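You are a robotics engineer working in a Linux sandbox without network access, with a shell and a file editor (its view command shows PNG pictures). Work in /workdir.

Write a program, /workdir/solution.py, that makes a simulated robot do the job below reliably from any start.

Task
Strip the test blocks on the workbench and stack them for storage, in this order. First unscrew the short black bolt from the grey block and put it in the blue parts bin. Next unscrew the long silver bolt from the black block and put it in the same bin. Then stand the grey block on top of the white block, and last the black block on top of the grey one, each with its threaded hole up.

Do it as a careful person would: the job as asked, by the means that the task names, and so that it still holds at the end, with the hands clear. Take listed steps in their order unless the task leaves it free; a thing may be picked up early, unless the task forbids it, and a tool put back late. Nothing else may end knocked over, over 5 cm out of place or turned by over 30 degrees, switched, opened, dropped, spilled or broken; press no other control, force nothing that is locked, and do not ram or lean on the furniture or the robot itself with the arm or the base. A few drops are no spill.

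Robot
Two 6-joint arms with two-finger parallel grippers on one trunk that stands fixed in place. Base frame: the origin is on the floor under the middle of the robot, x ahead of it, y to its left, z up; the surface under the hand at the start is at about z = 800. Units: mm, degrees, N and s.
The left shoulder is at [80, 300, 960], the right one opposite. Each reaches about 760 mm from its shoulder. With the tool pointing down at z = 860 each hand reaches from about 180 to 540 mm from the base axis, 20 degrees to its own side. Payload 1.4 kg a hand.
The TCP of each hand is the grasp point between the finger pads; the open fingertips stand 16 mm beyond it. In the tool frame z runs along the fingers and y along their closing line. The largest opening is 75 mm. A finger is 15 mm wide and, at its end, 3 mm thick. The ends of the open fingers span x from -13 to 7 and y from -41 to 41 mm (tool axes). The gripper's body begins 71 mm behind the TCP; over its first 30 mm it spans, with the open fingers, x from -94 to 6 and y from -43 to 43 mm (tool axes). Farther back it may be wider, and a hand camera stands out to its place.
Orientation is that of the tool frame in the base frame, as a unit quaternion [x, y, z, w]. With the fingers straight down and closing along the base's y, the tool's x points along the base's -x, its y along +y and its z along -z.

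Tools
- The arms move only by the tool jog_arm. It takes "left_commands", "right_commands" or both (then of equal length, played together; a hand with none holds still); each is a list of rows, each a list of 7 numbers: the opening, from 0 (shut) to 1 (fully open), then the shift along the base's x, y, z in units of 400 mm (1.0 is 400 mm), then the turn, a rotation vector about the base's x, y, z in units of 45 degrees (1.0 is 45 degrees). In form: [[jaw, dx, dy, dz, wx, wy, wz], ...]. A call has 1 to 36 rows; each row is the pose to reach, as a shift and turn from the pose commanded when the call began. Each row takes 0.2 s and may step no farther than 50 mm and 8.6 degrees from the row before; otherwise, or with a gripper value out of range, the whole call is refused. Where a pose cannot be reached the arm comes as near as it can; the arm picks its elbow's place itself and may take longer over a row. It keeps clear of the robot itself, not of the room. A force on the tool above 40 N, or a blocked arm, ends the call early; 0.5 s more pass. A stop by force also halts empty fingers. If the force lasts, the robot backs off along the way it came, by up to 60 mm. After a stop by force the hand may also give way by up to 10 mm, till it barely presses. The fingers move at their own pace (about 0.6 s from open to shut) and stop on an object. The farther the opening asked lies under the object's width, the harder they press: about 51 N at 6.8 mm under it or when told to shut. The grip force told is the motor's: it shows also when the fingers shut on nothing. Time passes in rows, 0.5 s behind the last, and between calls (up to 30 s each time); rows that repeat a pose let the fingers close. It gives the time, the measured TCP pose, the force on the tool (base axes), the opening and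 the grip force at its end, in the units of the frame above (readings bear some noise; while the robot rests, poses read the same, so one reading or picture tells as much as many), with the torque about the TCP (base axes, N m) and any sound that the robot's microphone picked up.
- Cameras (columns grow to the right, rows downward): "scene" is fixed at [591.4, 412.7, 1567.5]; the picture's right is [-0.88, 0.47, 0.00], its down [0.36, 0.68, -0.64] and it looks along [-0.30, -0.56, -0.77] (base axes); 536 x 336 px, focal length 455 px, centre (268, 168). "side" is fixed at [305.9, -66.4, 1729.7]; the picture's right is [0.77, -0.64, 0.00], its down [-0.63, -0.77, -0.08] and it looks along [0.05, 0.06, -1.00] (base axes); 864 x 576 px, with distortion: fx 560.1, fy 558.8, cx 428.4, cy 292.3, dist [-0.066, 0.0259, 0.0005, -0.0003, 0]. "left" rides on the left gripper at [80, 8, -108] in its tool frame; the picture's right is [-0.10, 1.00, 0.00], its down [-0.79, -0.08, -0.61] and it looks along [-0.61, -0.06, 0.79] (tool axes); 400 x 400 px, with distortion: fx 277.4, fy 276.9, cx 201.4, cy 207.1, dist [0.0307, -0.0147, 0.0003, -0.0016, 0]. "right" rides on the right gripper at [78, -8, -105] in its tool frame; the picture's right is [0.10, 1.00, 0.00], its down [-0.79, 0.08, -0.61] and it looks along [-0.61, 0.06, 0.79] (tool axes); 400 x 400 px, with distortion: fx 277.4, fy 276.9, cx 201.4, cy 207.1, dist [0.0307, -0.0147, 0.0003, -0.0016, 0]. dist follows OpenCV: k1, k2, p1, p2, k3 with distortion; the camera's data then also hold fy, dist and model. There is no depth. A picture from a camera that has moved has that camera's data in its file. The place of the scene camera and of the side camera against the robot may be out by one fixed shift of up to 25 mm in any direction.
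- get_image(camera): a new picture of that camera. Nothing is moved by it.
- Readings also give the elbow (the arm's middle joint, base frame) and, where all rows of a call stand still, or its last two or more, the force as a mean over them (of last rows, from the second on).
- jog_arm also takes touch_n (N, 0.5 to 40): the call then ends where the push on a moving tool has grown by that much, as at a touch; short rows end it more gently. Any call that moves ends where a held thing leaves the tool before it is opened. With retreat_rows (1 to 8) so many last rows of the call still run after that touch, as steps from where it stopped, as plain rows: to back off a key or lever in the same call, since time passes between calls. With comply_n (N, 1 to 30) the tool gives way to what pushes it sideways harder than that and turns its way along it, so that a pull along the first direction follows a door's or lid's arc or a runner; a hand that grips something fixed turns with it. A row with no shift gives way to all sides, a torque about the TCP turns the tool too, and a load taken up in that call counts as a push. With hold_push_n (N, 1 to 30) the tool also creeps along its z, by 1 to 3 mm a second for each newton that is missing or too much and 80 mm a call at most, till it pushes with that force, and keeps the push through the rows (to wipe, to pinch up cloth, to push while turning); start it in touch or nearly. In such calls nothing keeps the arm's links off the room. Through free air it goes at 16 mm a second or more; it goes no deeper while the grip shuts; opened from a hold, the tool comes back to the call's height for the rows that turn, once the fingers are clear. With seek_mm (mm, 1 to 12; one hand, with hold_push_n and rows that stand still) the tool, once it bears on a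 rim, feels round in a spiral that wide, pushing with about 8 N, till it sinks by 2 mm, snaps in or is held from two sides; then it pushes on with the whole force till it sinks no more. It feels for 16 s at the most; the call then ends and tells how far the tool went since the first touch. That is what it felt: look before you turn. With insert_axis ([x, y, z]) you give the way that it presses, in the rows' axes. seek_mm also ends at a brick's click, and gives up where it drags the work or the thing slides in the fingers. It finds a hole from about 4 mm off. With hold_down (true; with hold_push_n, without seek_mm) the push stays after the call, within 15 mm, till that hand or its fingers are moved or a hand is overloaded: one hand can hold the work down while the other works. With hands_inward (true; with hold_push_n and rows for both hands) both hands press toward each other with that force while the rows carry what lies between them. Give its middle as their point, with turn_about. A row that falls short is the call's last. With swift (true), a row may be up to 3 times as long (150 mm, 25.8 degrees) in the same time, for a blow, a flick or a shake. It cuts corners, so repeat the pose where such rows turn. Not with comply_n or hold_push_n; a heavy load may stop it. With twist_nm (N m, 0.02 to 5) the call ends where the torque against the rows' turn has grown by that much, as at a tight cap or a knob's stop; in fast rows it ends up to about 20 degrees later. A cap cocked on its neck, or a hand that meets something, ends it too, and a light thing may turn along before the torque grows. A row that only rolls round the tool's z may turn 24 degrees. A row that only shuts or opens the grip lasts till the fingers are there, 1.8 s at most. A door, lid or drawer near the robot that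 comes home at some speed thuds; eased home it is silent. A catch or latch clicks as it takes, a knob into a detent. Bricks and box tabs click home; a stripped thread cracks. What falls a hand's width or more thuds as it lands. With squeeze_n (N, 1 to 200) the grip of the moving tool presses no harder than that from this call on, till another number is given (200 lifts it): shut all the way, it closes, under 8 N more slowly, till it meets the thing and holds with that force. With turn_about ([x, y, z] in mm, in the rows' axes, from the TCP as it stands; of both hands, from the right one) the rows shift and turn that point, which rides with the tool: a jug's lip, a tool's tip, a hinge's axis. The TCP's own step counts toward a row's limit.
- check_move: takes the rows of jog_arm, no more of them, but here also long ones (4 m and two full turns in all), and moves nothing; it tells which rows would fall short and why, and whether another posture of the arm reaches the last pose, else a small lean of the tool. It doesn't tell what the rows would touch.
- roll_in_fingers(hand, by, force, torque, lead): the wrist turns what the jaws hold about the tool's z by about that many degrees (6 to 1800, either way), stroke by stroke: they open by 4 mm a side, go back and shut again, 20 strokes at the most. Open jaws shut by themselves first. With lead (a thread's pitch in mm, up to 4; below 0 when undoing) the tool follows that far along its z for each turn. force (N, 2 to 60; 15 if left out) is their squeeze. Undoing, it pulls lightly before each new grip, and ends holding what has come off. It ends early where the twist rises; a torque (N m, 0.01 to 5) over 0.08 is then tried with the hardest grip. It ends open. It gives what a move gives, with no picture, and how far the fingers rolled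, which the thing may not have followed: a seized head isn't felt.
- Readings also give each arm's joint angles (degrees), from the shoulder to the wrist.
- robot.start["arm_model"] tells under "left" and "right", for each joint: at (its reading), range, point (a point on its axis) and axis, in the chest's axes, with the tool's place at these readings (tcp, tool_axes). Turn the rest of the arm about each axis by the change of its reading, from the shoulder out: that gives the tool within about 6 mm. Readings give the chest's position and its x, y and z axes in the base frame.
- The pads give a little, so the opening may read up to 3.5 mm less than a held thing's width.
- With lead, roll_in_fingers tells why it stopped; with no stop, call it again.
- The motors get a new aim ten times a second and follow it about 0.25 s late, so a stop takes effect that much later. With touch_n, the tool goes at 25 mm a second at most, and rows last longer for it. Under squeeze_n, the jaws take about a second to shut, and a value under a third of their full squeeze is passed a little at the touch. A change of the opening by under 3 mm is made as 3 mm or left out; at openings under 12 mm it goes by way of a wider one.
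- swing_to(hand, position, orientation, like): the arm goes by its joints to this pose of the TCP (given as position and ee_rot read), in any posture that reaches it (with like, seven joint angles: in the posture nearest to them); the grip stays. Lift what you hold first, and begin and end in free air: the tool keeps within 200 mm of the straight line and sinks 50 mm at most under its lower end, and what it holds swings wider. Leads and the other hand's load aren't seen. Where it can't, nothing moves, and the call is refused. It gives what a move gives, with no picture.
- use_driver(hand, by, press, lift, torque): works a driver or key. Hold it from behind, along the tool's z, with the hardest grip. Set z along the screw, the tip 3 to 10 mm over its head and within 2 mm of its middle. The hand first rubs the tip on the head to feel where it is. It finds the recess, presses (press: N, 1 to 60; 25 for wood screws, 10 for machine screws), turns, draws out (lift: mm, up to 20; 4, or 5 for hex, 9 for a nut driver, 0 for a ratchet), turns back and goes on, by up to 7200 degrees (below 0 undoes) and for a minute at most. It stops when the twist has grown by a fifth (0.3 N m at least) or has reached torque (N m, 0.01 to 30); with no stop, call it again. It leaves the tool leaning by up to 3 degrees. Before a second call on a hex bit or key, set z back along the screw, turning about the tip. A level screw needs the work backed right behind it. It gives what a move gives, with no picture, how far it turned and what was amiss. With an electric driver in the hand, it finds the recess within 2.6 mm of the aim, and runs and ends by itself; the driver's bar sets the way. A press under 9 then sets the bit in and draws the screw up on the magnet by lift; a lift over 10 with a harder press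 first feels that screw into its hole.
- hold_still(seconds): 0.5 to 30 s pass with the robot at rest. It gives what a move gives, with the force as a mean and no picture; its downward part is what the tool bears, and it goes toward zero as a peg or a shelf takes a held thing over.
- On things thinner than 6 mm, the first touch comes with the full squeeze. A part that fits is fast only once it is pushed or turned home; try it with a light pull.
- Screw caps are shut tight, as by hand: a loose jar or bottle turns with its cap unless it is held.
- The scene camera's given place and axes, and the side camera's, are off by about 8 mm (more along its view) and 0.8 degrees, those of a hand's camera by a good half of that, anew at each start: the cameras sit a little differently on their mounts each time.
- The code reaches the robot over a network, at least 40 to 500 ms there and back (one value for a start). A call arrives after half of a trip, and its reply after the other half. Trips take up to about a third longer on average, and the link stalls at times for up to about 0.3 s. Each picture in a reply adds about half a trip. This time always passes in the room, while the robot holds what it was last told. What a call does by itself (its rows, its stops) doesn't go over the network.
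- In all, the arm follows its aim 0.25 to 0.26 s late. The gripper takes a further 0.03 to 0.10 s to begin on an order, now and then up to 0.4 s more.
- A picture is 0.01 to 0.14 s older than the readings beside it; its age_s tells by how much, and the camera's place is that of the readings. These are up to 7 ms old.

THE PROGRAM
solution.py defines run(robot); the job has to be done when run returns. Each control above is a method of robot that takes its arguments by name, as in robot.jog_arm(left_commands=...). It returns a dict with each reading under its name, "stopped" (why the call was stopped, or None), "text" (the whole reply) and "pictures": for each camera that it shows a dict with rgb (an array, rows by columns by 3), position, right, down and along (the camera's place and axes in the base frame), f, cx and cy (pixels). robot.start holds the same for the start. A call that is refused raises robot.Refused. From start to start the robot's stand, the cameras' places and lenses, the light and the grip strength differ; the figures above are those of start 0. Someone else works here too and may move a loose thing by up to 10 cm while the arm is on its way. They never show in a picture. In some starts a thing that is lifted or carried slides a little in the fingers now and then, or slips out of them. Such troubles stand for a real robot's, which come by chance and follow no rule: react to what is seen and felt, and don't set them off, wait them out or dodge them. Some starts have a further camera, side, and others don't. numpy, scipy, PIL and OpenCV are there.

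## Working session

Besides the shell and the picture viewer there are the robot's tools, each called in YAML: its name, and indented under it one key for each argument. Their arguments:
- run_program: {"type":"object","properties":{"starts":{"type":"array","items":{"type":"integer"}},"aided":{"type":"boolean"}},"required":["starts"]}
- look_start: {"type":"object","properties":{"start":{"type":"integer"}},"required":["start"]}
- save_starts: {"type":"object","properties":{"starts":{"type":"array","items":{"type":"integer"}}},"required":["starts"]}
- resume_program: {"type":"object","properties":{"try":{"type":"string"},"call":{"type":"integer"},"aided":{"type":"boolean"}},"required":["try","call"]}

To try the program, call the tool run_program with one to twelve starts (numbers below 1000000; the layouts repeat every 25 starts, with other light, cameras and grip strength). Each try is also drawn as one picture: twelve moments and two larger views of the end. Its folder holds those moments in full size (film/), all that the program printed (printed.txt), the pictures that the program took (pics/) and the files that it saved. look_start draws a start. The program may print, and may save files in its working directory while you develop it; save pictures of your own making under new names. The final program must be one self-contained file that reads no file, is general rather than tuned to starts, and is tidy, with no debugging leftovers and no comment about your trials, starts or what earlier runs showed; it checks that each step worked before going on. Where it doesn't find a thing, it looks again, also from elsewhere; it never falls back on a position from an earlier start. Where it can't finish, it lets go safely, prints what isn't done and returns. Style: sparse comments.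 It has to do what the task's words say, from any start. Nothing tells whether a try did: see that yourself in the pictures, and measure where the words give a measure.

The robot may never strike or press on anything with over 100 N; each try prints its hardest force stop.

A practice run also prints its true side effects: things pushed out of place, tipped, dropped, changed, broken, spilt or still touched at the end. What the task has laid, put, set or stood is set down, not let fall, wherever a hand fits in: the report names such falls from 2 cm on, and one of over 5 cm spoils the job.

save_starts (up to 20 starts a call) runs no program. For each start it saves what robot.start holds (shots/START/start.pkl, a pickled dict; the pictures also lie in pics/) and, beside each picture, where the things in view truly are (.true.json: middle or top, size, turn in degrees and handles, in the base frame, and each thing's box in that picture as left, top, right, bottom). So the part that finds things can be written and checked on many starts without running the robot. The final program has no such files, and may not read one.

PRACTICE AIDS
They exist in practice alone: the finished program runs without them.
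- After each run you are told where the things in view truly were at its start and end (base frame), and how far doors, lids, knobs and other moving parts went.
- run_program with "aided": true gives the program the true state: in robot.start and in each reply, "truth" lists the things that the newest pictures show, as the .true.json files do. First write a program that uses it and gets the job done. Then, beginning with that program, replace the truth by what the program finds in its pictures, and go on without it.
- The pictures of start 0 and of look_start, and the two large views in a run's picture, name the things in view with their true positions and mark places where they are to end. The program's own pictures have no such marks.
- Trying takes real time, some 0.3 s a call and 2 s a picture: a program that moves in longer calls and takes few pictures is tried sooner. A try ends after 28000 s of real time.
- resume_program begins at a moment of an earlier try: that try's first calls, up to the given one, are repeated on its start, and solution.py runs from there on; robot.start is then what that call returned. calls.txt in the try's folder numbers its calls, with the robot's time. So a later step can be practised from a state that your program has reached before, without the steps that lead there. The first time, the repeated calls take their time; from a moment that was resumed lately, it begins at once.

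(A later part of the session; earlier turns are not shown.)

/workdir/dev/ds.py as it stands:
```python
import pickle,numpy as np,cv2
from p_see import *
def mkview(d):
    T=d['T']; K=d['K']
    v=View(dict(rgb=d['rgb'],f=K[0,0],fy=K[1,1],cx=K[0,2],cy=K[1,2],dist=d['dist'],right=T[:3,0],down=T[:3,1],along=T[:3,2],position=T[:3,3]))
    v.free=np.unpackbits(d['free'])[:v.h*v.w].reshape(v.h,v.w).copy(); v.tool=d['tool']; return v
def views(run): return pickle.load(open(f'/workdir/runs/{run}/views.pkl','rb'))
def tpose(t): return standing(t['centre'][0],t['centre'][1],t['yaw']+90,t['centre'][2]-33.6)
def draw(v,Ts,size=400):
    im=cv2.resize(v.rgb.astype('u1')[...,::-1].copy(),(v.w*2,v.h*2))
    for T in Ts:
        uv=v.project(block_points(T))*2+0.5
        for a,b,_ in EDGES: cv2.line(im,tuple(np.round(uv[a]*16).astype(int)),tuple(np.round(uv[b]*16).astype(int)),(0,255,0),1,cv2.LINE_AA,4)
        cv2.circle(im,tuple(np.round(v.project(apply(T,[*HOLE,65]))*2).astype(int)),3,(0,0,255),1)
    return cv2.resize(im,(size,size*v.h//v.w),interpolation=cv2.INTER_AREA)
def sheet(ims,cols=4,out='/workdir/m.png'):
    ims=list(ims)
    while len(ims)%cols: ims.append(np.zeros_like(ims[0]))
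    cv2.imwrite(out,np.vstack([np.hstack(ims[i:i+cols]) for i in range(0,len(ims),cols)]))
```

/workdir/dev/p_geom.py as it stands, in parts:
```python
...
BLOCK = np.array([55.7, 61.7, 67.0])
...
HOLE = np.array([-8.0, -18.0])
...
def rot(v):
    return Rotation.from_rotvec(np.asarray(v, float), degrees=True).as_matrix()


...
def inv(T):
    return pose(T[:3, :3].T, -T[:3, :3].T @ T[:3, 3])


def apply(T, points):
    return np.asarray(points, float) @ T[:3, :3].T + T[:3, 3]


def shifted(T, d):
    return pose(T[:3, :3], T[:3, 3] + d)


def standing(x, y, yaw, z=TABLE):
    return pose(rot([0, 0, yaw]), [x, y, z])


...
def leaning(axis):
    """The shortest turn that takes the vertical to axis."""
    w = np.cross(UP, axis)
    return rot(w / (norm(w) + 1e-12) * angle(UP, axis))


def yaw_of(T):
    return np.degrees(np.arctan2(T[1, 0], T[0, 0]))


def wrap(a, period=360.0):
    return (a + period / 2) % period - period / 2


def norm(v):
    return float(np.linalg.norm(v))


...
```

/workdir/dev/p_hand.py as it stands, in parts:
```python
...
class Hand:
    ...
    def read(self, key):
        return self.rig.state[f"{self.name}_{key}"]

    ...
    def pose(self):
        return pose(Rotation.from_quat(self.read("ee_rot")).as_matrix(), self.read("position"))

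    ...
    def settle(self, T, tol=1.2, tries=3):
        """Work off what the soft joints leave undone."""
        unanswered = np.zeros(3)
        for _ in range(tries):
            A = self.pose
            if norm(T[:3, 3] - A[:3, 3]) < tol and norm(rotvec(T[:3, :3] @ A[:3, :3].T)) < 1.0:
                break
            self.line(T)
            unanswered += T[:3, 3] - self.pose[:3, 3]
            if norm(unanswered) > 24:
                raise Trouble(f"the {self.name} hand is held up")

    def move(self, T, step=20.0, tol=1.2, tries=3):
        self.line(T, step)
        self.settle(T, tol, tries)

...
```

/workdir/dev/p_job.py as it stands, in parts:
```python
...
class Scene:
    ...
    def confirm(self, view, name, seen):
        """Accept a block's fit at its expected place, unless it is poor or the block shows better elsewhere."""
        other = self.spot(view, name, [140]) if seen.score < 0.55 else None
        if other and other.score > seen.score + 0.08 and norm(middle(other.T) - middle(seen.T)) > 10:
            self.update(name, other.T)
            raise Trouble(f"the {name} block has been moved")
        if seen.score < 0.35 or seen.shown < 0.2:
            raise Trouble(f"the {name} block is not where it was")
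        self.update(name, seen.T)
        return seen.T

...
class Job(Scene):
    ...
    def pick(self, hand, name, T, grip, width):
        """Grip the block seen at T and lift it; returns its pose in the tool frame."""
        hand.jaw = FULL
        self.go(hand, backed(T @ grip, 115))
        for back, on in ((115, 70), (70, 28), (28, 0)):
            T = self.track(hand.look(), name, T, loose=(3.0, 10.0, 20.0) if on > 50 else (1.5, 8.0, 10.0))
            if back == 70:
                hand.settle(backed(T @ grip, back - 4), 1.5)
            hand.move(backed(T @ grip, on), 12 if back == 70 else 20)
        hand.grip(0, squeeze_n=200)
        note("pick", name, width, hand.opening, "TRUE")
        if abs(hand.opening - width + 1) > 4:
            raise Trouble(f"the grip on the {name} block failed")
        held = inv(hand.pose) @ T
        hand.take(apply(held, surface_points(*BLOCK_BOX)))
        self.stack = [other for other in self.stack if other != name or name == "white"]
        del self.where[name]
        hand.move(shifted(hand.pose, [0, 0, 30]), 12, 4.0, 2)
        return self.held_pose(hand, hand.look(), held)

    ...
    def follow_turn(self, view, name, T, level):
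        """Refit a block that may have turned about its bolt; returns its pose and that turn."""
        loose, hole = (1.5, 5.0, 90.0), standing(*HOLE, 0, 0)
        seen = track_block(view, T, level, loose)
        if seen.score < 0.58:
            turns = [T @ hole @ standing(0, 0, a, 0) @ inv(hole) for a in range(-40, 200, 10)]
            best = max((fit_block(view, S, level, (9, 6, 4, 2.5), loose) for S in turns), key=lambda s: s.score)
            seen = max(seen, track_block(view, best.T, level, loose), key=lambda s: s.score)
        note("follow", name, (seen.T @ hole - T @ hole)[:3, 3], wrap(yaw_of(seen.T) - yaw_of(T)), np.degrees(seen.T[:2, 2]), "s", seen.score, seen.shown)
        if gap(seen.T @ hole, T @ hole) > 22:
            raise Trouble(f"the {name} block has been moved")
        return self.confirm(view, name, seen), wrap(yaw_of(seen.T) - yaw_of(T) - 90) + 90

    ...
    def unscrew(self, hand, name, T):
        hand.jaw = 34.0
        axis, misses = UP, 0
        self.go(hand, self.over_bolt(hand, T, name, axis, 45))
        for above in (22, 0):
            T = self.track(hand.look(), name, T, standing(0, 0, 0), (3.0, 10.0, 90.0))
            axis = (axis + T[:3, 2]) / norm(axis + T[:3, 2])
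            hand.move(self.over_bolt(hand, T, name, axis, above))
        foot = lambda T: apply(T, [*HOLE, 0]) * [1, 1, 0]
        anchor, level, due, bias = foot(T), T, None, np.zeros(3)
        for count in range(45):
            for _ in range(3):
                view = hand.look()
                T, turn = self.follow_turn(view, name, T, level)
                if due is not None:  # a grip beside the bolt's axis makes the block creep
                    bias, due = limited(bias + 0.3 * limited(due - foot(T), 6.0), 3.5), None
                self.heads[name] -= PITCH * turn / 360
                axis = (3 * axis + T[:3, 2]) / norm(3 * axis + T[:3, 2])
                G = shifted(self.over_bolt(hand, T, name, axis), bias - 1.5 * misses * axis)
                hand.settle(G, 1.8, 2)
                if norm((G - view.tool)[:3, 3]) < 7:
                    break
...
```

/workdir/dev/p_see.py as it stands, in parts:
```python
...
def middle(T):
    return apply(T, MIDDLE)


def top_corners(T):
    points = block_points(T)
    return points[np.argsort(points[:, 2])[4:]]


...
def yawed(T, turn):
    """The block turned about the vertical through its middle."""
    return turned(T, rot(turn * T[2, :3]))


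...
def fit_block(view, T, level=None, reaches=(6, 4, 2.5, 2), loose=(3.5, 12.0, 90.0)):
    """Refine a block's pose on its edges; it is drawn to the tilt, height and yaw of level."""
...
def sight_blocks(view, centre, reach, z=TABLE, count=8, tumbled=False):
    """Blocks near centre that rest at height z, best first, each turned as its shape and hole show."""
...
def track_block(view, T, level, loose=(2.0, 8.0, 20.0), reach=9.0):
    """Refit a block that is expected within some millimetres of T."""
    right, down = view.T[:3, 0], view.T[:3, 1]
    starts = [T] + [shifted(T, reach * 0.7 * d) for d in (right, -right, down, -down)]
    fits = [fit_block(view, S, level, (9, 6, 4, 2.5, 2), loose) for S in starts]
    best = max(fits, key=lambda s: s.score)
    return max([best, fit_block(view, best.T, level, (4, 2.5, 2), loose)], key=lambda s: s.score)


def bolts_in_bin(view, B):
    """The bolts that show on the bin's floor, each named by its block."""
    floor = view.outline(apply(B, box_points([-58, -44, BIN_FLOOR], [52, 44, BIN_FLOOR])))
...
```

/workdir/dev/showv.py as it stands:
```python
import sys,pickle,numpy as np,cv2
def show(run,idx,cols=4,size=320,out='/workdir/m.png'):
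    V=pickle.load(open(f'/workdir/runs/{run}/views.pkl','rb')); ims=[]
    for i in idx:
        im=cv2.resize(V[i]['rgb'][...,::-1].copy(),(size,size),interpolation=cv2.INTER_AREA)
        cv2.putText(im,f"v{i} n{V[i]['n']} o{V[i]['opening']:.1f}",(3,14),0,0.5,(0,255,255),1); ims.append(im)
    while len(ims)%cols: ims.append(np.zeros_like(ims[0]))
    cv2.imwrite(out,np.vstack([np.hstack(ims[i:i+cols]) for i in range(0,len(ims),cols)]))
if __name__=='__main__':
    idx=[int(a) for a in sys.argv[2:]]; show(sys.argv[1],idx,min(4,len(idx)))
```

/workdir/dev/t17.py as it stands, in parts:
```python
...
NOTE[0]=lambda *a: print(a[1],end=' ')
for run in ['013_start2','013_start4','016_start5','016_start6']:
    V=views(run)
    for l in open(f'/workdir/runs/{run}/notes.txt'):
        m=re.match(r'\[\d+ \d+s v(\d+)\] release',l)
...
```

run_program:
  starts: [7,8,9,10,12,13,14,15]
  aided: true

```text
start 7: the program ran to its end; ended at 953 s after 477 calls; force stops 0; side effects: none; picture: runs/021_start7/film.png
truly, at the start (base frame, mm): test block middle [430.0, 0.0, 834.0], turned -90.0 degrees; short bolt middle [422.0, -18.0, 870.0], turned -90.0 degrees; parts bin middle [589.0, -100.0, 838.0], turned -90.0 degrees; test block middle [430.0, -200.0, 834.0], turned -90.0 degrees; long bolt middle [422.0, -218.0, 880.0], turned -90.0 degrees; test block middle [550.0, 120.0, 834.0], turned -90.0 degrees; dowel pin middle [572.0, -679.0, 831.0], turned -90.0 degrees; dowel pin middle [572.0, -707.0, 831.0], turned -90.0 degrees
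truly, at the end (base frame, mm): test block middle [550.0, 120.0, 900.0], turned 88.0 degrees; short bolt middle [599.0, -91.0, 808.0], turned 26.0 degrees; parts bin middle [594.0, -99.0, 838.0], turned -90.0 degrees; test block middle [551.0, 118.0, 967.0], turned -2.0 degrees; long bolt middle [603.0, -78.0, 807.0], turned 97.0 degrees; test block middle [550.0, 120.0, 834.0], turned -90.0 degrees
truly, parts that move: vise release button slides from 0 (shut) to 6 (open) mm: -0 at the start, -0 to -0 on the way, -0 at the end; vise handle turns from 0 (shut) to 360 (open) degrees: 0 at the start, 0 to 0 on the way, 0 at the end; vise jaw slides from 0 (shut) to 97 (open) mm: 61.6 at the start, 61.6 to 61.6 on the way, 61.6 at the end
Trouble while unscrewing the bolt of the grey block: the grey block has been moved
Done.

start 8: the program ran to its end; ended at 981 s after 434 calls; force stops 0; side effects: none; picture: runs/021_start8/film.png
truly, at the start (base frame, mm): test block middle [430.0, 50.0, 834.0], turned -90.0 degrees; short bolt middle [422.0, 32.0, 870.0], turned -90.0 degrees; parts bin middle [589.0, -50.0, 838.0], turned -90.0 degrees; test block middle [430.0, -150.0, 834.0], turned -90.0 degrees; long bolt middle [422.0, -168.0, 880.0], turned -90.0 degrees; test block middle [550.0, 170.0, 834.0], turned -90.0 degrees
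truly, at the end (base frame, mm): test block middle [553.0, 169.0, 901.0], turned 0.0 degrees; short bolt middle [583.0, -56.0, 808.0], turned 96.0 degrees; parts bin middle [590.0, -50.0, 838.0], turned -90.0 degrees; test block middle [552.0, 168.0, 967.0], turned 2.0 degrees; long bolt middle [586.0, -30.0, 807.0], turned -7.0 degrees; test block middle [550.0, 170.0, 834.0], turned -90.0 degrees; dowel pin middle [572.0, -629.0, 831.0], turned -90.0 degrees; dowel pin middle [572.0, -657.0, 831.0], turned -90.0 degrees
truly, parts that move: vise release button slides from 0 (shut) to 6 (open) mm: -0 at the start, -0 to -0 on the way, -0 at the end; vise handle turns from 0 (shut) to 360 (open) degrees: 0 at the start, 0 to 0 on the way, 0 at the end; vise jaw slides from 0 (shut) to 97 (open) mm: 61.6 at the start, 61.6 to 61.6 on the way, 61.6 at the end
Trouble while unscrewing the bolt of the grey block: stopped in row 6 (left hand): the held thing left the tool; the commanded pose is now the measured one
Done.

start 9: the program ran to its end; ended at 716 s after 393 calls; force stops 0; side effects: none; picture: runs/021_start9/film.png
truly, at the start (base frame, mm): test block middle [380.0, 0.0, 834.0], turned -90.0 degrees; short bolt middle [372.0, -18.0, 870.0], turned -90.0 degrees; parts bin middle [539.0, -100.0, 838.0], turned -90.0 degrees; test block middle [380.0, -200.0, 834.0], turned -90.0 degrees; long bolt middle [372.0, -218.0, 880.0], turned -90.0 degrees; test block middle [500.0, 120.0, 834.0], turned -90.0 degrees
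truly, at the end (base frame, mm): test block middle [504.0, 117.0, 901.0], turned 0.0 degrees; short bolt middle [545.0, -96.0, 808.0], turned -70.0 degrees; parts bin middle [541.0, -99.0, 838.0], turned -90.0 degrees; test block middle [503.0, 113.0, 967.0], turned -91.0 degrees; long bolt middle [558.0, -120.0, 807.0], turned -41.0 degrees; test block middle [500.0, 120.0, 834.0], turned -90.0 degrees; dowel pin middle [522.0, -679.0, 831.0], turned -90.0 degrees; dowel pin middle [522.0, -707.0, 831.0], turned -90.0 degrees
truly, parts that move: vise release button slides from 0 (shut) to 6 (open) mm: -0 at the start, -0 to -0 on the way, -0 at the end; vise handle turns from 0 (shut) to 360 (open) degrees: 0 at the start, 0 to 0 on the way, 0 at the end; vise jaw slides from 0 (shut) to 97 (open) mm: 61.6 at the start, 61.6 to 61.6 on the way, 61.6 at the end
Done.

start 10: the program ran to its end; ended at 761 s after 406 calls; force stops 0; side effects: none; picture: runs/021_start10/film.png
truly, at the start (base frame, mm): test block middle [430.0, 0.0, 834.0], turned -90.0 degrees; short bolt middle [422.0, -18.0, 870.0], turned -90.0 degrees; parts bin middle [589.0, -100.0, 838.0], turned -90.0 degrees; test block middle [430.0, -200.0, 834.0], turned -90.0 degrees; long bolt middle [422.0, -218.0, 880.0], turned -90.0 degrees; test block middle [550.0, 120.0, 834.0], turned -90.0 degrees; dowel pin middle [572.0, -679.0, 831.0], turned -90.0 degrees
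truly, at the end (base frame, mm): test block middle [547.0, 122.0, 900.0], turned 0.0 degrees; short bolt middle [605.0, -101.0, 808.0], turned 88.0 degrees; parts bin middle [588.0, -100.0, 838.0], turned -90.0 degrees; test block middle [551.0, 118.0, 967.0], turned -90.0 degrees; long bolt middle [561.0, -94.0, 808.0], turned -143.0 degrees; test block middle [550.0, 120.0, 834.0], turned -90.0 degrees
truly, parts that move: vise release button slides from 0 (shut) to 6 (open) mm: -0 at the start, -0 to -0 on the way, -0 at the end; vise handle turns from 0 (shut) to 360 (open) degrees: 0 at the start, 0 to 0 on the way, 0 at the end; vise jaw slides from 0 (shut) to 97 (open) mm: 61.6 at the start, 61.6 to 61.6 on the way, 61.6 at the end
Done.

start 12: the program ran to its end; ended at 887 s after 464 calls; force stops 0; side effects: none; picture: runs/021_start12/film.png
truly, at the start (base frame, mm): test block middle [430.0, 0.0, 834.0], turned -90.0 degrees; short bolt middle [422.0, -18.0, 870.0], turned -90.0 degrees; parts bin middle [589.0, -100.0, 838.0], turned -90.0 degrees; test block middle [430.0, -200.0, 834.0], turned -90.0 degrees; long bolt middle [422.0, -218.0, 880.0], turned -90.0 degrees; test block middle [550.0, 120.0, 834.0], turned -90.0 degrees; dowel pin middle [572.0, -679.0, 831.0], turned -90.0 degrees; dowel pin middle [572.0, -707.0, 831.0], turned -90.0 degrees
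truly, at the end (base frame, mm): test block middle [552.0, 120.0, 901.0], turned 0.0 degrees; short bolt middle [609.0, -107.0, 808.0], turned 86.0 degrees; parts bin middle [590.0, -100.0, 838.0], turned -90.0 degrees; test block middle [553.0, 114.0, 967.0], turned -90.0 degrees; long bolt middle [566.0, -99.0, 807.0], turned -85.0 degrees; test block middle [550.0, 120.0, 834.0], turned -90.0 degrees
truly, parts that move: vise release button slides from 0 (shut) to 6 (open) mm: -0 at the start, -0 to -0 on the way, -0 at the end; vise jaw slides from 0 (shut) to 97 (open) mm: 61.6 at the start, 61.6 to 61.6 on the way, 61.6 at the end; vise handle turns from 0 (shut) to 360 (open) degrees: 0 at the start, 0 to 0 on the way, 0 at the end
Done.

start 13: the program ran to its end; ended at 1039 s after 486 calls; force stops 0; side effects: none; picture: runs/021_start13/film.png
truly, at the start (base frame, mm): test block middle [430.0, 50.0, 834.0], turned -90.0 degrees; short bolt middle [422.0, 32.0, 870.0], turned -90.0 degrees; parts bin middle [589.0, -50.0, 838.0], turned -90.0 degrees; test block middle [430.0, -150.0, 834.0], turned -90.0 degrees; long bolt middle [422.0, -168.0, 880.0], turned -90.0 degrees; test block middle [550.0, 170.0, 834.0], turned -90.0 degrees
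truly, at the end (base frame, mm): test block middle [552.0, 169.0, 901.0], turned 0.0 degrees; short bolt middle [611.0, -51.0, 808.0], turned 98.0 degrees; parts bin middle [590.0, -50.0, 838.0], turned -90.0 degrees; test block middle [549.0, 166.0, 967.0], turned -90.0 degrees; long bolt middle [571.0, -47.0, 807.0], turned 173.0 degrees; test block middle [550.0, 170.0, 834.0], turned -90.0 degrees; dowel pin middle [572.0, -629.0, 831.0], turned -90.0 degrees; dowel pin middle [572.0, -657.0, 831.0], turned -90.0 degrees
truly, parts that move: vise release button slides from 0 (shut) to 6 (open) mm: -0 at the start, -0 to -0 on the way, -0 at the end; vise handle turns from 0 (shut) to 360 (open) degrees: 0 at the start, 0 to 0 on the way, 0 at the end; vise jaw slides from 0 (shut) to 97 (open) mm: 61.6 at the start, 61.6 to 61.6 on the way, 61.6 at the end
Trouble while stacking the black block: the left hand is held up
Done.

start 14: the program ran to its end; ended at 863 s after 450 calls; force stops 0; side effects: none; picture: runs/021_start14/film.png
truly, at the start (base frame, mm): test block middle [430.0, 0.0, 834.0], turned -90.0 degrees; short bolt middle [422.0, -18.0, 870.0], turned -90.0 degrees; parts bin middle [589.0, -100.0, 838.0], turned -90.0 degrees; test block middle [430.0, -200.0, 834.0], turned -90.0 degrees; long bolt middle [422.0, -218.0, 880.0], turned -90.0 degrees; test block middle [550.0, 120.0, 834.0], turned -90.0 degrees
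truly, at the end (base frame, mm): test block middle [552.0, 119.0, 901.0], turned 0.0 degrees; short bolt middle [589.0, -117.0, 808.0], turned 126.0 degrees; parts bin middle [593.0, -99.0, 838.0], turned -90.0 degrees; test block middle [553.0, 117.0, 967.0], turned -90.0 degrees; long bolt middle [605.0, -93.0, 807.0], turned 173.0 degrees; test block middle [550.0, 120.0, 834.0], turned -90.0 degrees
truly, parts that move: vise release button slides from 0 (shut) to 6 (open) mm: -0 at the start, -0 to -0 on the way, -0 at the end; vise handle turns from 0 (shut) to 360 (open) degrees: 0 at the start, 0 to 0 on the way, 0 at the end; vise jaw slides from 0 (shut) to 97 (open) mm: 61.6 at the start, 61.6 to 61.6 on the way, 61.6 at the end
Done.

start 15: the program ran to its end; ended at 780 s after 405 calls; force stops 0; side effects: none; picture: runs/021_start15/film.png
truly, at the start (base frame, mm): test block middle [430.0, 50.0, 834.0], turned -90.0 degrees; short bolt middle [422.0, 32.0, 870.0], turned -90.0 degrees; parts bin middle [589.0, -50.0, 838.0], turned -90.0 degrees; test block middle [430.0, -150.0, 834.0], turned -90.0 degrees; long bolt middle [422.0, -168.0, 880.0], turned -90.0 degrees; test block middle [550.0, 170.0, 834.0], turned -90.0 degrees; dowel pin middle [572.0, -629.0, 831.0], turned -90.0 degrees; dowel pin middle [572.0, -657.0, 831.0], turned -90.0 degrees; dowel pin middle [572.0, -685.0, 831.0], turned -90.0 degrees; pin rack middle [572.0, -685.0, 811.0], turned -90.0 degrees
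truly, at the end (base frame, mm): test block middle [554.0, 169.0, 901.0], turned 0.0 degrees; short bolt middle [600.0, -59.0, 808.0], turned 84.0 degrees; parts bin middle [592.0, -49.0, 838.0], turned -90.0 degrees; test block middle [557.0, 167.0, 968.0], turned 0.0 degrees; long bolt middle [582.0, -40.0, 807.0], turned -102.0 degrees; test block middle [550.0, 170.0, 834.0], turned -90.0 degrees; dowel pin middle [572.0, -629.0, 831.0], turned -90.0 degrees; dowel pin middle [572.0, -657.0, 831.0], turned -90.0 degrees
truly, parts that move: vise release button slides from 0 (shut) to 6 (open) mm: -0 at the start, -0 to -0 on the way, -0 at the end; vise handle turns from 0 (shut) to 360 (open) degrees: 0 at the start, 0 to 0 on the way, 0 at the end; vise jaw slides from 0 (shut) to 97 (open) mm: 61.6 at the start, 61.6 to 61.6 on the way, 61.6 at the end
Done.
```

```bash
cd /workdir; for s in 7 8 13; do echo "== $s"; grep -n -B7 -A3 TROUBLE runs/021_start$s/notes.txt | grep -v CHECKPOINT | cut -c1-200; done; grep -h "real time" runs/021*/notes.txt
```

```text
== 7
79-[122 258s v27] spot grey 140 [389.4 -41.7 805.3] 22.59 [-0.4 -5.6] s 0.68 0.85 0.59 0.45
80-[124 263s v27] stroke 8 [-2.9  1.  -0.8] [-1.8  1.9  0. ] 10.20 23.03 22.48 test[386,-60,834]y-68t0 short[386,-79,875]y-86t0
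81-[127 274s v28] follow grey [-0.1  0.7 -0.3] -3.04 [-3.2 -2.9] s 0.54 0.89
82-[127 274s v28] spot grey 140 [392.8 -42.7 805.8] 18.36 [-5.2 -1.5] s 0.47 0.89 0.61 0.42
83-[130 280s v28] stroke 9 [4.3 1.9 0.5] [-2.2  2.4  0. ] 10.00 23.68 19.44 test[386,-58,834]y-70t0 short[385,-76,876]y95t0
84-[133 291s v29] follow grey [ 2.8 -7.4  1.6] 1.00 [-4.4 -1.2] s 0.49 0.82
85-[133 291s v29] spot grey 140 [386.9 -33.9 807.4] 21.18 [-2.1 -5.9] s 0.61 0.88 0.60 0.44
86:[133 291s v29] TROUBLE the grey block has been moved test[385,-52,834]y-67t0 short[384,-71,877]y-82t0
87-[136 297s v29] go right [ 305. -415. 1080.] spare 47.50 0 8
88-[137 301s v29] go left [ 300.  160. 1070.] spare 205.65 0 8
89-[139 304s v30] go left [ 305.  415. 1080.] spare 205.72 0 8
== 8
22-[24 54s v6] track grey [-0.9 -0.1  0.3] -0.28 [-0.6  1.9] s 0.90 1.00
23-[30 62s v7] track grey [-0.4  0.7 -0.8] 0.04 [-0.4  1.6] s 0.95 1.00
24-[33 67s v7] pick grey 55.70 55.70 test[431,50,834]y-90t0 short[423,32,870]y-90t0
25-[37 71s v8] held [1.2 0.4 4.6] [-0.2 -2.5 -0.9] s 0.76 0.64 test[429,49,857]y-90t2 short[422,33,894]y-90t2
26-[37 71s v8] go left [349.6  -8.8 879.2] spare 3.70 0 12
27-[38 75s v8] STOP stopped in row 6 (left hand): the held thing left the tool; the commanded pose is now the measured one
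28-[38 75s v8] TRUTH test[356,-14,834]y-90t0 short[349,-31,870]y-90t0
29:[38 75s v8] TROUBLE stopped in row 6 (left hand): the held thing left the tool; the commanded pose is now the measured one test[356,-14,834]y-90t0 short[349,-31,870]y-90t0
30-[41 80s v8] go left [ 300.  160. 1070.] spare 107.98 0 8
31-[43 83s v9] go left [ 305.  415. 1080.] spare 223.76 0 8
32-[44 87s v9] go right [ 300. -160. 1070.] spare 141.96 0 8
== 13
181-[383 817s v78] spot black 35 [ 427.5 -146.3  791.7] -24.80 [ 1.8 -0.4] s 0.93 1.00 0.18 0.62
182-[383 817s v78] stack plan 41.99 left 30.00 61.70 -1.93
183-[383 817s v78] go left [ 378.1 -122.6  929.2] spare 17.31 0 8
184-[385 820s v79] track black [3.4 1.3 0.7] 0.56 [ 3.4 -1.8] s 0.96 1.00
185-[388 823s v80] track black [3.7 1.3 1.8] 0.41 [ 3.9 -2. ] s 0.96 1.00
186-[394 829s v81] track black [ 0.9 -0.9  2. ] -0.07 [ 3.7 -1.9] s 0.93 0.94
187-[399 836s v81] pick black 61.70 61.70 test[433,-154,834]y-112t0
188:[401 838s v81] TROUBLE the left hand is held up test[433,-154,834]y-112t0
189-[406 845s v81] go left [ 300.  160. 1070.] spare 54.47 0 8
190-[408 849s v82] go left [ 305.  415. 1080.] spare 178.86 0 8
191-[409 852s v82] go right [ 300. -160. 1070.] spare 217.54 0 8
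[406 761s v82] real time 494.03
[464 887s v91] real time 565.42
[486 1039s v98] real time 696.34
[450 863s v92] real time 554.25
[405 780s v83] real time 528.99
[477 953s v101] real time 637.94
[434 981s v92] real time 612.87
[393 716s v79] real time 446.93
```

```bash
cd /workdir && cat > dev/stats.py <<'EOF'
import sys,re,glob,numpy as np
for f in sorted(glob.glob(f'/workdir/runs/{sys.argv[1]}*/notes.txt')):
    L=open(f).read().splitlines()
    def sc(key): return [float(re.search(r' s ([-\d.]+)',l)[1]) for l in L if f'] {key} ' in l]
    sp=[float(re.search(r'spare ([-\d.]+)',l)[1]) for l in L if '] go ' in l]
    st=[l for l in L if '] stroke ' in l]
    xy={}
    for l in st:
        m=re.search(r'(short|long)\[(-?\d+),(-?\d+)',l)
        if m: xy.setdefault(m[1],[]).append((int(m[2]),int(m[3])))
    dr={k:int(np.linalg.norm(np.array(v)-v[0],axis=1).max()) for k,v in xy.items()}
    print(f.split('/')[-2],'min follow %.2f track %.2f held %.2f spare %.0f'%(min(sc('follow')),min(sc('track')),min(sc('held')),min(sp)),'strokes',len(st),dr,'pulls',sum('] pull 8' in l for l in L),'shifts',sum('] shift' in l for l in L),'rel',[l.split()[4][0] for l in L if '] release' in l],'areas',[re.findall(r'\d+',l.split('areas')[1]) for l in L if '] areas' in l])
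EOF
python dev/stats.py 021
```

```text
021_start10 min follow 0.61 track 0.65 held 0.75 spare 3 strokes 32 {'short': 5, 'long': 5} pulls 4 shifts 1 rel ['T', 'T'] areas [['165', '0'], ['138', '213']]
021_start12 min follow 0.44 track 0.54 held 0.81 spare 1 strokes 33 {'short': 13, 'long': 7} pulls 5 shifts 1 rel ['T', 'T'] areas [['166', '0'], ['147', '244']]
021_start13 min follow 0.55 track 0.70 held 0.69 spare 1 strokes 32 {'short': 12, 'long': 7} pulls 4 shifts 1 rel ['T', 'T'] areas [['101', '0'], ['81', '252']]
021_start14 min follow 0.46 track 0.61 held 0.78 spare 3 strokes 33 {'short': 18, 'long': 5} pulls 5 shifts 1 rel ['T', 'T'] areas [['197', '0'], ['225', '148']]
021_start15 min follow 0.63 track 0.65 held 0.73 spare 0 strokes 32 {'short': 8, 'long': 6} pulls 4 shifts 1 rel ['T', 'T'] areas [['166', '0'], ['145', '186']]
021_start7 min follow 0.38 track 0.52 held 0.72 spare 2 strokes 34 {'short': 31, 'long': 8} pulls 5 shifts 1 rel ['T', 'T'] areas [['180', '0'], ['192', '158']]
021_start8 min follow 0.58 track 0.67 held 0.74 spare 2 strokes 32 {'short': 12, 'long': 5} pulls 4 shifts 1 rel ['T', 'T'] areas [['178', '0'], ['179', '164']]
021_start9 min follow 0.54 track 0.68 held 0.77 spare 1 strokes 32 {'short': 10, 'long': 5} pulls 4 shifts 0 rel ['T', 'T'] areas [['183', '0'], ['167', '108']]
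```

```bash
cd /workdir && sed -n 396,408p runs/021_start13/calls.txt | cut -c1-420; sed -n 192,230p runs/021_start13/notes.txt | grep -v "] go\|elect" | cut -c1-170; python dev/showv.py 021_start7 16 20 24 26 27 28 29 40
```

```text
396 832.1 s jog_arm
397 833.1 s jog_arm
398 834.3 s jog_arm
399 836.0 s jog_arm
400 837.0 s jog_arm
401 838.0 s jog_arm
402 839.3 s jog_arm
403 840.7 s jog_arm
404 842.1 s jog_arm
405 843.9 s jog_arm
406 845.2 s jog_arm
407 848.6 s jog_arm
408 848.9 s get_image
[438 956s v89] CHECKPOINT
[440 973s v90] spot grey 35 [546.8 167.4 856.9] 87.13 [-1.2  0.2] s 0.87 1.00 0.70 0.21
```

View /workdir/m.png

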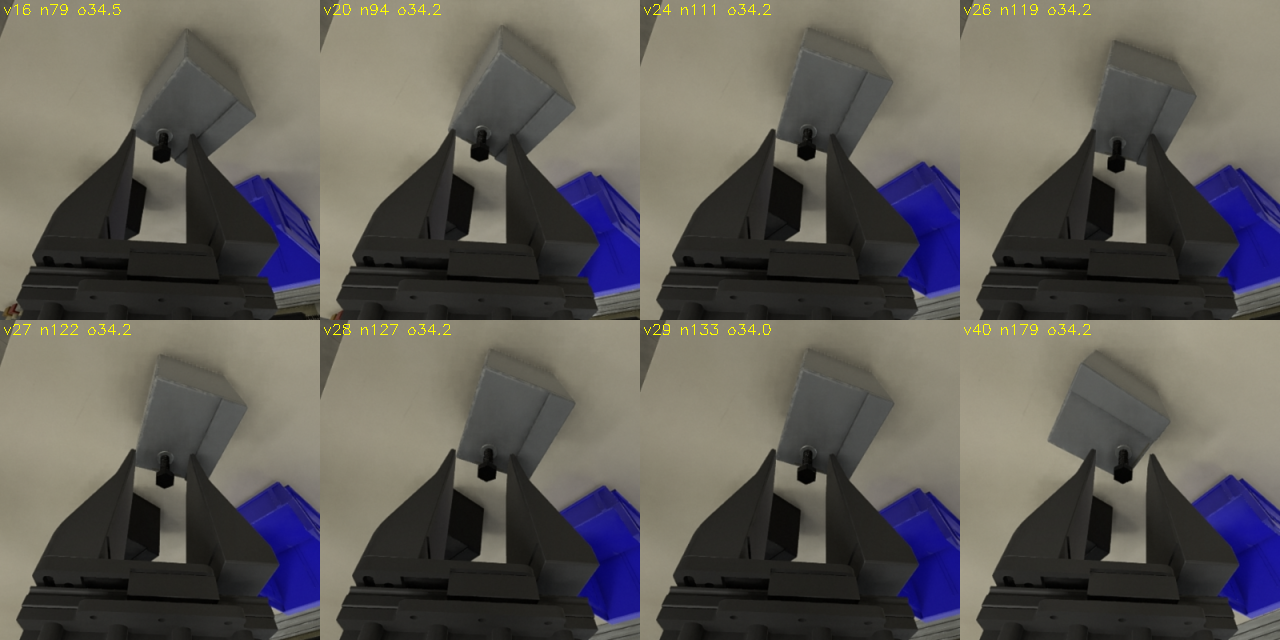

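```bash
cd /workdir && grep "stroke\|follow" runs/021_start7/notes.txt | head -42 | cut -c1-170; sed -n 176,260p runs/021_start13/notes.txt | grep "pick\|held\|TRUTH\|TROUB" | cut -c1-170; ls runs/021_start13/pics | head -5
```

```text
[64 106s v13] follow grey [-2.7  1.1 -1.3] -0.25 [-2.2  1.6] s 0.55 0.86
[67 112s v13] stroke 0 [ 1.9 -1.2  0.7] [0. 0. 0.] 10.50 18.00 -0.10 test[386,-40,834]y-87t0 short[379,-58,870]y-84t0
[70 123s v14] follow grey [6.4 3.8 0.3] 7.59 [-1.4 -5.2] s 0.48 0.86
[73 127s v15] follow grey [ 3.6 -6.9  0.9] -1.45 [-3.2  2.1] s 0.52 0.92
[76 134s v15] stroke 1 [ 3.3  2.2 -0.6] [-1.4 -1.1  0. ] 10.50 18.62 6.04 test[391,-42,834]y-81t0 short[386,-60,871]y99t0
[79 145s v16] follow grey [-1.8  7.7 -0.4] 1.25 [-0.6 -3.5] s 0.38 0.86
[81 147s v17] follow grey [ 3.2 -6.2  0.2] -2.62 [-3.2  1.6] s 0.53 0.92
[83 152s v17] stroke 2 [3.3 0.7 0.4] [-1.5 -2.9  0. ] 10.20 19.26 4.68 test[391,-40,834]y-82t0 short[386,-58,872]y-83t0
[86 164s v18] follow grey [-1.6 -2.4 -0.8] 7.41 [-0.9 -3.3] s 0.40 0.84
[88 166s v19] follow grey [ 6.3 -5.6  0.4] -3.39 [-7.4  1.7] s 0.50 0.90
[91 172s v19] stroke 3 [ 4.1 -2.1  0.8] [-1.8 -2.1  0. ] 10.20 19.89 8.70 test[389,-48,834]y-78t0 short[385,-67,872]y96t0
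[94 183s v20] follow grey [-10.8   5.6   1.6] -0.48 [-2.4 -3.1] s 0.40 0.92
[96 189s v20] stroke 4 [-3.1 -3.2 -1.5] [-0.2 -2.9  0. ] 10.00 20.53 8.23 test[387,-48,834]y-81t0 short[382,-67,873]y-85t0
[99 200s v21] follow grey [ 3.4 -6.9 -1. ] 7.84 [-1.9 -5.4] s 0.53 0.88
[101 202s v22] follow grey [ 1.5 -1.   2.2] -0.02 [-2.7 -4.3] s 0.49 0.90
[103 207s v22] stroke 5 [ 0.6 -0.5 -1.9] [-1.1 -1.3  0. ] 10.00 21.14 16.04 test[388,-57,834]y-74t0 short[386,-76,873]y95t0
[106 218s v23] follow grey [-1.  -1.1 -0.9] 1.10 [-2.2 -5.6] s 0.51 0.90
[108 223s v23] stroke 6 [-2.3  1.4  0.8] [-1.2 -0.3  0. ] 10.20 21.77 17.15 test[387,-59,834]y-72t0 short[385,-78,874]y-85t0
[111 234s v24] follow grey [ 1.2 -0.9 -0.5] 4.07 [-1.9 -5.2] s 0.50 0.89
[113 239s v24] stroke 7 [0.1 0.7 1.6] [-2.   0.7  0. ] 10.20 22.40 21.21 test[387,-59,834]y-68t0 short[386,-78,875]y94t0
[116 250s v25] follow grey [-1.8 -1.8  1. ] -1.10 [-3.3  1.5] s 0.51 0.96
[119 254s v26] follow grey [ 0.5  2.8 -1.5] 1.60 [-2.7 -5.5] s 0.48 0.77
[122 258s v27] follow grey [ 1.1 -2.3  1. ] 0.76 [-2.  -5.4] s 0.53 0.85
[124 263s v27] stroke 8 [-2.9  1.  -0.8] [-1.8  1.9  0. ] 10.20 23.03 22.48 test[386,-60,834]y-68t0 short[386,-79,875]y-86t0
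[127 274s v28] follow grey [-0.1  0.7 -0.3] -3.04 [-3.2 -2.9] s 0.54 0.89
[130 280s v28] stroke 9 [4.3 1.9 0.5] [-2.2  2.4  0. ] 10.00 23.68 19.44 test[386,-58,834]y-70t0 short[385,-76,876]y95t0
[133 291s v29] follow grey [ 2.8 -7.4  1.6] 1.00 [-4.4 -1.2] s 0.49 0.82
[158 342s v35] follow grey [-1.5 -2.2 -0. ] 0.86 [-1.2 -6. ] s 0.67 0.88
[161 347s v35] stroke 0 [-2.6 -1.8  1.6] [0. 0. 0.] 10.50 24.32 21.94 test[385,-53,834]y-67t0 short[385,-72,877]y-84t0
[164 358s v36] follow grey [ 5.8 -8.4 -1.7] 11.35 [-2.1 -7.1] s 0.72 0.83
[166 360s v37] follow grey [ 0.9 -1.1  2.4] -0.23 [-2.9 -5.9] s 0.62 0.91
[168 364s v37] stroke 1 [ 0.8  0.  -2.9] [-0.9  1.5  0. ] 10.00 24.92 33.07 test[385,-62,834]y-56t0 short[388,-80,877]y94t0
[171 374s v38] follow grey [-2.4  1.6 -0.1] 59.85 [ 1.2 -5.9] s 0.53 0.92
[173 380s v38] stroke 2 [-1.4  5.3  1.8] [-0.5  1.8  0. ] 10.20 25.35 92.92 test[373,-73,834]y4t0 short[391,-79,878]y-87t0
[176 391s v39] follow grey [ 9.9  1.7 -0. ] 2.98 [ 0.8 -5.9] s 0.53 0.92
[179 395s v40] follow grey [-1.8  0.2  1.2] 0.67 [ 2.7 -5.6] s 0.58 0.92
[182 400s v40] stroke 3 [-0.1  2.1 -0.8] [-2.3  2.   0. ] 10.20 25.98 96.58 test[383,-71,834]y8t0 short[401,-76,878]y93t0
[185 411s v41] follow grey [ 1.2  0.5 -0.7] -0.74 [ 3.4 -5.5] s 0.54 0.84
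[188 417s v41] stroke 4 [-0.2  2.9 -5.5] [-2.9  2.   0. ] 10.00 26.62 95.84 test[386,-69,834]y8t0 short[404,-75,879]y-87t0
[191 428s v42] follow grey [ 5.6  2.6 -2.3] 17.59 [ 3.  -3.7] s 0.57 0.82
[194 431s v43] follow grey [-1.1  0.5 -0.4] 0.42 [ 3.1 -3.6] s 0.61 0.91
[197 436s v43] stroke 5 [ 1.6 -1.   2.2] [-3.3  1.2  0. ] 10.00 27.19 113.86 test[387,-72,834]y25t0 short[406,-71,879]y94t0
[399 836s v81] pick black 61.70 61.70 test[433,-154,834]y-112t0
[401 838s v81] TROUBLE the left hand is held up test[433,-154,834]y-112t0
[461 999s v94] pick black 61.70 61.70 test[432,-149,834]y-114t0
[465 1003s v95] held [-3.5  1.   1.8] [0.1 1.8 0.2] s 0.81 0.60 test[429,-145,855]y-114t3
[466 1009s v95] TRUTH test[439,116,855]y-91t4
[467 1012s v95] TRUTH test[449,111,994]y-91t6
[469 1014s v95] TRUTH test[515,165,1023]y-90t8
[470 1014s v96] held [ 0.1  0.1 -0. ] [0.1 0.  0.1] s 0.83 0.60 test[551,169,901]y0t4 test[515,165,1023]y-90t8 test[550,170,834]y-90t0
[471 1017s v96] TRUTH test[540,168,983]y-90t7
[475 1020s v97] held [ 0.1 -0.1 -0.1] [0.1 0.  0.2] s 0.76 0.60 test[551,169,901]y0t4 test[542,170,978]y-90t7 test[550,170,834]y-90t0
000_left.json
000_left.png
000_right.json
000_right.png
000_scene.json
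```

```bash
cd /workdir/dev && cat > t19.py <<'EOF'
from ds import *
import re,sys,time
from multiprocessing import Pool
np.set_printoptions(suppress=True,precision=1,linewidth=200)
TOP=np.array([*HOLE,BLOCK[2]])
def tilted(T,w):
    p=apply(T,[0,0,BLOCK[2]]); R=rot(w)
    return pose(R,p-R@p)@T
def old(v,T,level,axis): return track_block(v,T,level,(1.5,5.,90.))
def new(v,T,level,axis,lo=3.0):
    L=pose(leaning(axis)@leaning(level[:3,2]).T@level[:3,:3],level[:3,3])
    s=track_block(v,T,L,(lo,5.,90.))
    if s.score<0.7:
        s=max([s]+[fit_block(v,tilted(s.T,w),L,(5,3,2),(lo,5.,90.)) for w in ([6,0,0],[-6,0,0],[0,6,0],[0,-6,0])],key=lambda s:s.score)
    return s
def job(a):
    run,name=a
    V=views(run); idx=[int(m[1]) for l in open(f'/workdir/runs/{run}/notes.txt') if (m:=re.match(r'\[\d+ \d+s v(\d+)\] follow '+name,l))]
    out=[]
    for f in (old,new):
        rows=[]; T=None
        for i in idx:
            d=V[i]; v=mkview(d)
            b=[t for t in d['truth'] if t['name'][:4]==('shor' if name=='grey' else 'long')]
            if not b: continue
            t=min([t for t in d['truth'] if t['name'][:4]=='test'],key=lambda t:np.linalg.norm(np.subtract(t['centre'],b[0]['centre'])))
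            G=tpose(t)
            if T is None:
                c=sight_blocks(v,middle(G),25,TABLE,3)
                if not c: continue
                T=c[0].T; T=max((T@standing(0,0,a,0) for a in (0,90,180,270)),key=lambda S:S[:3,0]@G[:3,0]); T=level=track_block(v,T,standing(0,0,0),(3.,10.,90.)).T; axis=T[:3,2]
            else:
                a=wrap(yaw_of(G)-yaw_of(G0))
                if abs(a)>10 or gap2(G,G0)>8: T=shifted(yawed(T,a),(G-G0)[:3,3])
            s=f(v,T,level,axis); T=s.T; G0=G; axis=(3*axis+T[:3,2])/norm(3*axis+T[:3,2])
            rows.append([*np.degrees(T[:2,2]),*(apply(T,TOP)-apply(G,TOP)),s.score])
        r=np.array(rows); out.append(f"tilt {np.median(r[:,:2],0)} sd {r[:,:2].std(0)} top sd {r[:,2:5].std(0)} s {r[:,5].min():.2f} {r[:,5].mean():.2f}")
    return f"{run} {name} "+" | ".join(out)
def gap2(A,B): return norm((A-B)[:2,3])
if __name__=='__main__':
    runs=['021_start7','021_start12','021_start14','021_start9','021_start13','016_start6']
    with Pool(2) as p:
        for l in p.imap(job,[(r,'grey') for r in runs]+[(r,'black') for r in runs[:2]]): print(l)
EOF
time OMP_NUM_THREADS=1 python t19.py
```

```text
021_start7 grey tilt [-0.9 -5.9] sd [2.5 3.7] top sd [1.8 1.3 2.2] s 0.37 0.58 | tilt [-1.4 -5.9] sd [1.3 0.3] top sd [0.9 1.  0.8] s 0.51 0.64
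021_start12 grey tilt [1.3 3.1] sd [1.2 0.5] top sd [1.4 1.1 1.6] s 0.39 0.58 | tilt [1.7 3.2] sd [1.7 0.9] top sd [1.6 1.1 0.9] s 0.45 0.61
021_start14 grey tilt [-1.6 -1.5] sd [0.4 0.5] top sd [0.6 0.8 0.6] s 0.54 0.67 | tilt [-1.4 -1.5] sd [0.7 0.6] top sd [0.5 0.6 0.6] s 0.56 0.69
021_start9 grey tilt [0.3 1. ] sd [0.5 0.8] top sd [1.  1.  0.5] s 0.58 0.69 | tilt [0.3 1.2] sd [0.6 1.6] top sd [0.9 0.9 0.4] s 0.59 0.70
021_start13 grey tilt [-1.4 -0.3] sd [0.6 1.4] top sd [0.7 1.  0.4] s 0.57 0.65 | tilt [-1.5 -0.3] sd [0.5 0.9] top sd [0.9 1.  0.5] s 0.58 0.67
016_start6 grey tilt [ 1.4 -1.4] sd [0.5 0.2] top sd [0.7 0.6 0.7] s 0.53 0.63 | tilt [ 1.5 -1.4] sd [1.2 0.3] top sd [0.8 0.6 0.9] s 0.55 0.63
021_start7 black tilt [-3.  -3.1] sd [0.7 0.1] top sd [0.4 0.4 0.5] s 0.83 0.86 | tilt [-4.3 -3.2] sd [1.  0.3] top sd [0.4 0.5 0.6] s 0.81 0.86
021_start12 black tilt [2.6 3. ] sd [0.7 0.1] top sd [0.9 1.  0.6] s 0.75 0.81 | tilt [2.6 3. ] sd [0.6 0.2] top sd [0.9 1.  0.7] s 0.75 0.82
real	0m20.465s
user	0m38.639s
sys	0m0.415s
```

```bash
cd /workdir/dev && python - <<'EOF'
s=open('p_see.py').read()
s=s.replace('''    best = max(fits, key=lambda s: s.score)
    return max([best, fit_block(view, best.T, level, (4, 2.5, 2), loose)], key=lambda s: s.score)
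''','''    best = max(fits, key=lambda s: s.score)
    top = pose(p=top_corners(best.T).mean(0))
    leans = [[0, 0, 0]] + ([[6, 0, 0], [-6, 0, 0], [0, 6, 0], [0, -6, 0]] if best.score < 0.7 else [])
    fits = [fit_block(view, top @ pose(rot(w)) @ inv(top) @ best.T, level, (4, 2.5, 2), loose) for w in leans]
    return max([best, *fits], key=lambda s: s.score)
''')
open('p_see.py','w').write(s)
s=open('p_job.py').read()
s=s.replace("norm(middle(other.T) - middle(seen.T)) > 10:","norm((top_corners(other.T) - top_corners(seen.T)).mean(0)) > 10:")
s=s.replace("loose, hole = (1.5, 5.0, 90.0), standing(*HOLE, 0, 0)","loose, hole = (2.0, 5.0, 90.0), standing(*HOLE, 0, BLOCK[2])")
s=s.replace('''        foot = lambda T: apply(T, [*HOLE, 0]) * [1, 1, 0]
        anchor, level, due, bias = foot(T), T, None, np.zeros(3)
''','''        foot = lambda T: apply(T, [*HOLE, BLOCK[2]]) * [1, 1, 0]
        anchor, due, bias = foot(T), None, np.zeros(3)
''')
s=s.replace("T, turn = self.follow_turn(view, name, T, level)","T, turn = self.follow_turn(view, name, T, pose(leaning(axis), T[:3, 3]))")
s=s.replace('''        hand.move(shifted(hand.pose, [0, 0, 30]), 12, 4.0, 2)
''','''        hand.move(shifted(hand.pose, [0, 0, 30]), 12, 5.0, 3)
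''')
open('p_job.py','w').write(s)
s=open('p_hand.py').read()
s=s.replace("            if norm(unanswered) > 24:\n","            if norm(unanswered[:2]) > 26 or not -24 < unanswered[2] < 70:\n")
open('p_hand.py','w').write(s)
EOF
cat > t20.py <<'EOF'
import t19
from t19 import *
def new(v,T,level,axis): return track_block(v,T,pose(leaning(axis),T[:3,3]),(2.,5.,90.))
t19.old=t19.new; t19.new=new
if __name__=='__main__':
    runs=['021_start7','021_start12','021_start14','021_start9','021_start13','016_start6']
    with Pool(2) as p:
        for l in p.imap(job,[(r,'grey') for r in runs]+[(r,'black') for r in runs[:2]]): print(l)
EOF
time OMP_NUM_THREADS=1 python t20.py
```

```text
021_start7 grey tilt [-1.5 -5.9] sd [1.2 0.5] top sd [0.9 1.1 0.9] s 0.52 0.64 | tilt [-1.4 -5.9] sd [1.4 0.7] top sd [1.  1.  0.9] s 0.45 0.61
021_start12 grey tilt [2.1 3.2] sd [1.1 1.1] top sd [1.5 1.  0.7] s 0.45 0.62 | tilt [1.7 3.2] sd [0.9 0.9] top sd [1.5 1.1 0.7] s 0.44 0.61
021_start14 grey tilt [-1.4 -1.5] sd [0.7 0.6] top sd [0.4 0.6 0.6] s 0.55 0.69 | tilt [-1.4 -1.4] sd [0.7 0.5] top sd [0.4 0.6 0.6] s 0.54 0.69
021_start9 grey tilt [0.3 1.1] sd [0.5 1.6] top sd [0.9 0.9 0.4] s 0.57 0.70 | tilt [0.3 1. ] sd [0.6 1.2] top sd [0.9 1.  0.5] s 0.58 0.70
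021_start13 grey tilt [-1.5 -0.4] sd [0.5 0.9] top sd [0.9 1.  0.5] s 0.58 0.67 | tilt [-1.4 -0.4] sd [0.3 0.9] top sd [0.9 1.  0.5] s 0.58 0.66
016_start6 grey tilt [ 1.5 -1.4] sd [1.2 0.3] top sd [0.8 0.6 0.8] s 0.55 0.63 | tilt [ 1.4 -1.5] sd [0.6 0.2] top sd [0.7 0.6 0.8] s 0.53 0.63
021_start7 black tilt [-4.3 -3.2] sd [1.  0.3] top sd [0.4 0.5 0.6] s 0.81 0.86 | tilt [-4.  -3.1] sd [0.8 0.1] top sd [0.3 0.4 0.5] s 0.82 0.86
021_start12 black tilt [2.6 3. ] sd [0.6 0.2] top sd [0.9 1.  0.7] s 0.75 0.82 | tilt [2.6 3. ] sd [0.6 0.1] top sd [0.9 1.  0.7] s 0.74 0.82
real	0m23.772s
user	0m44.652s
sys	0m0.333s
```

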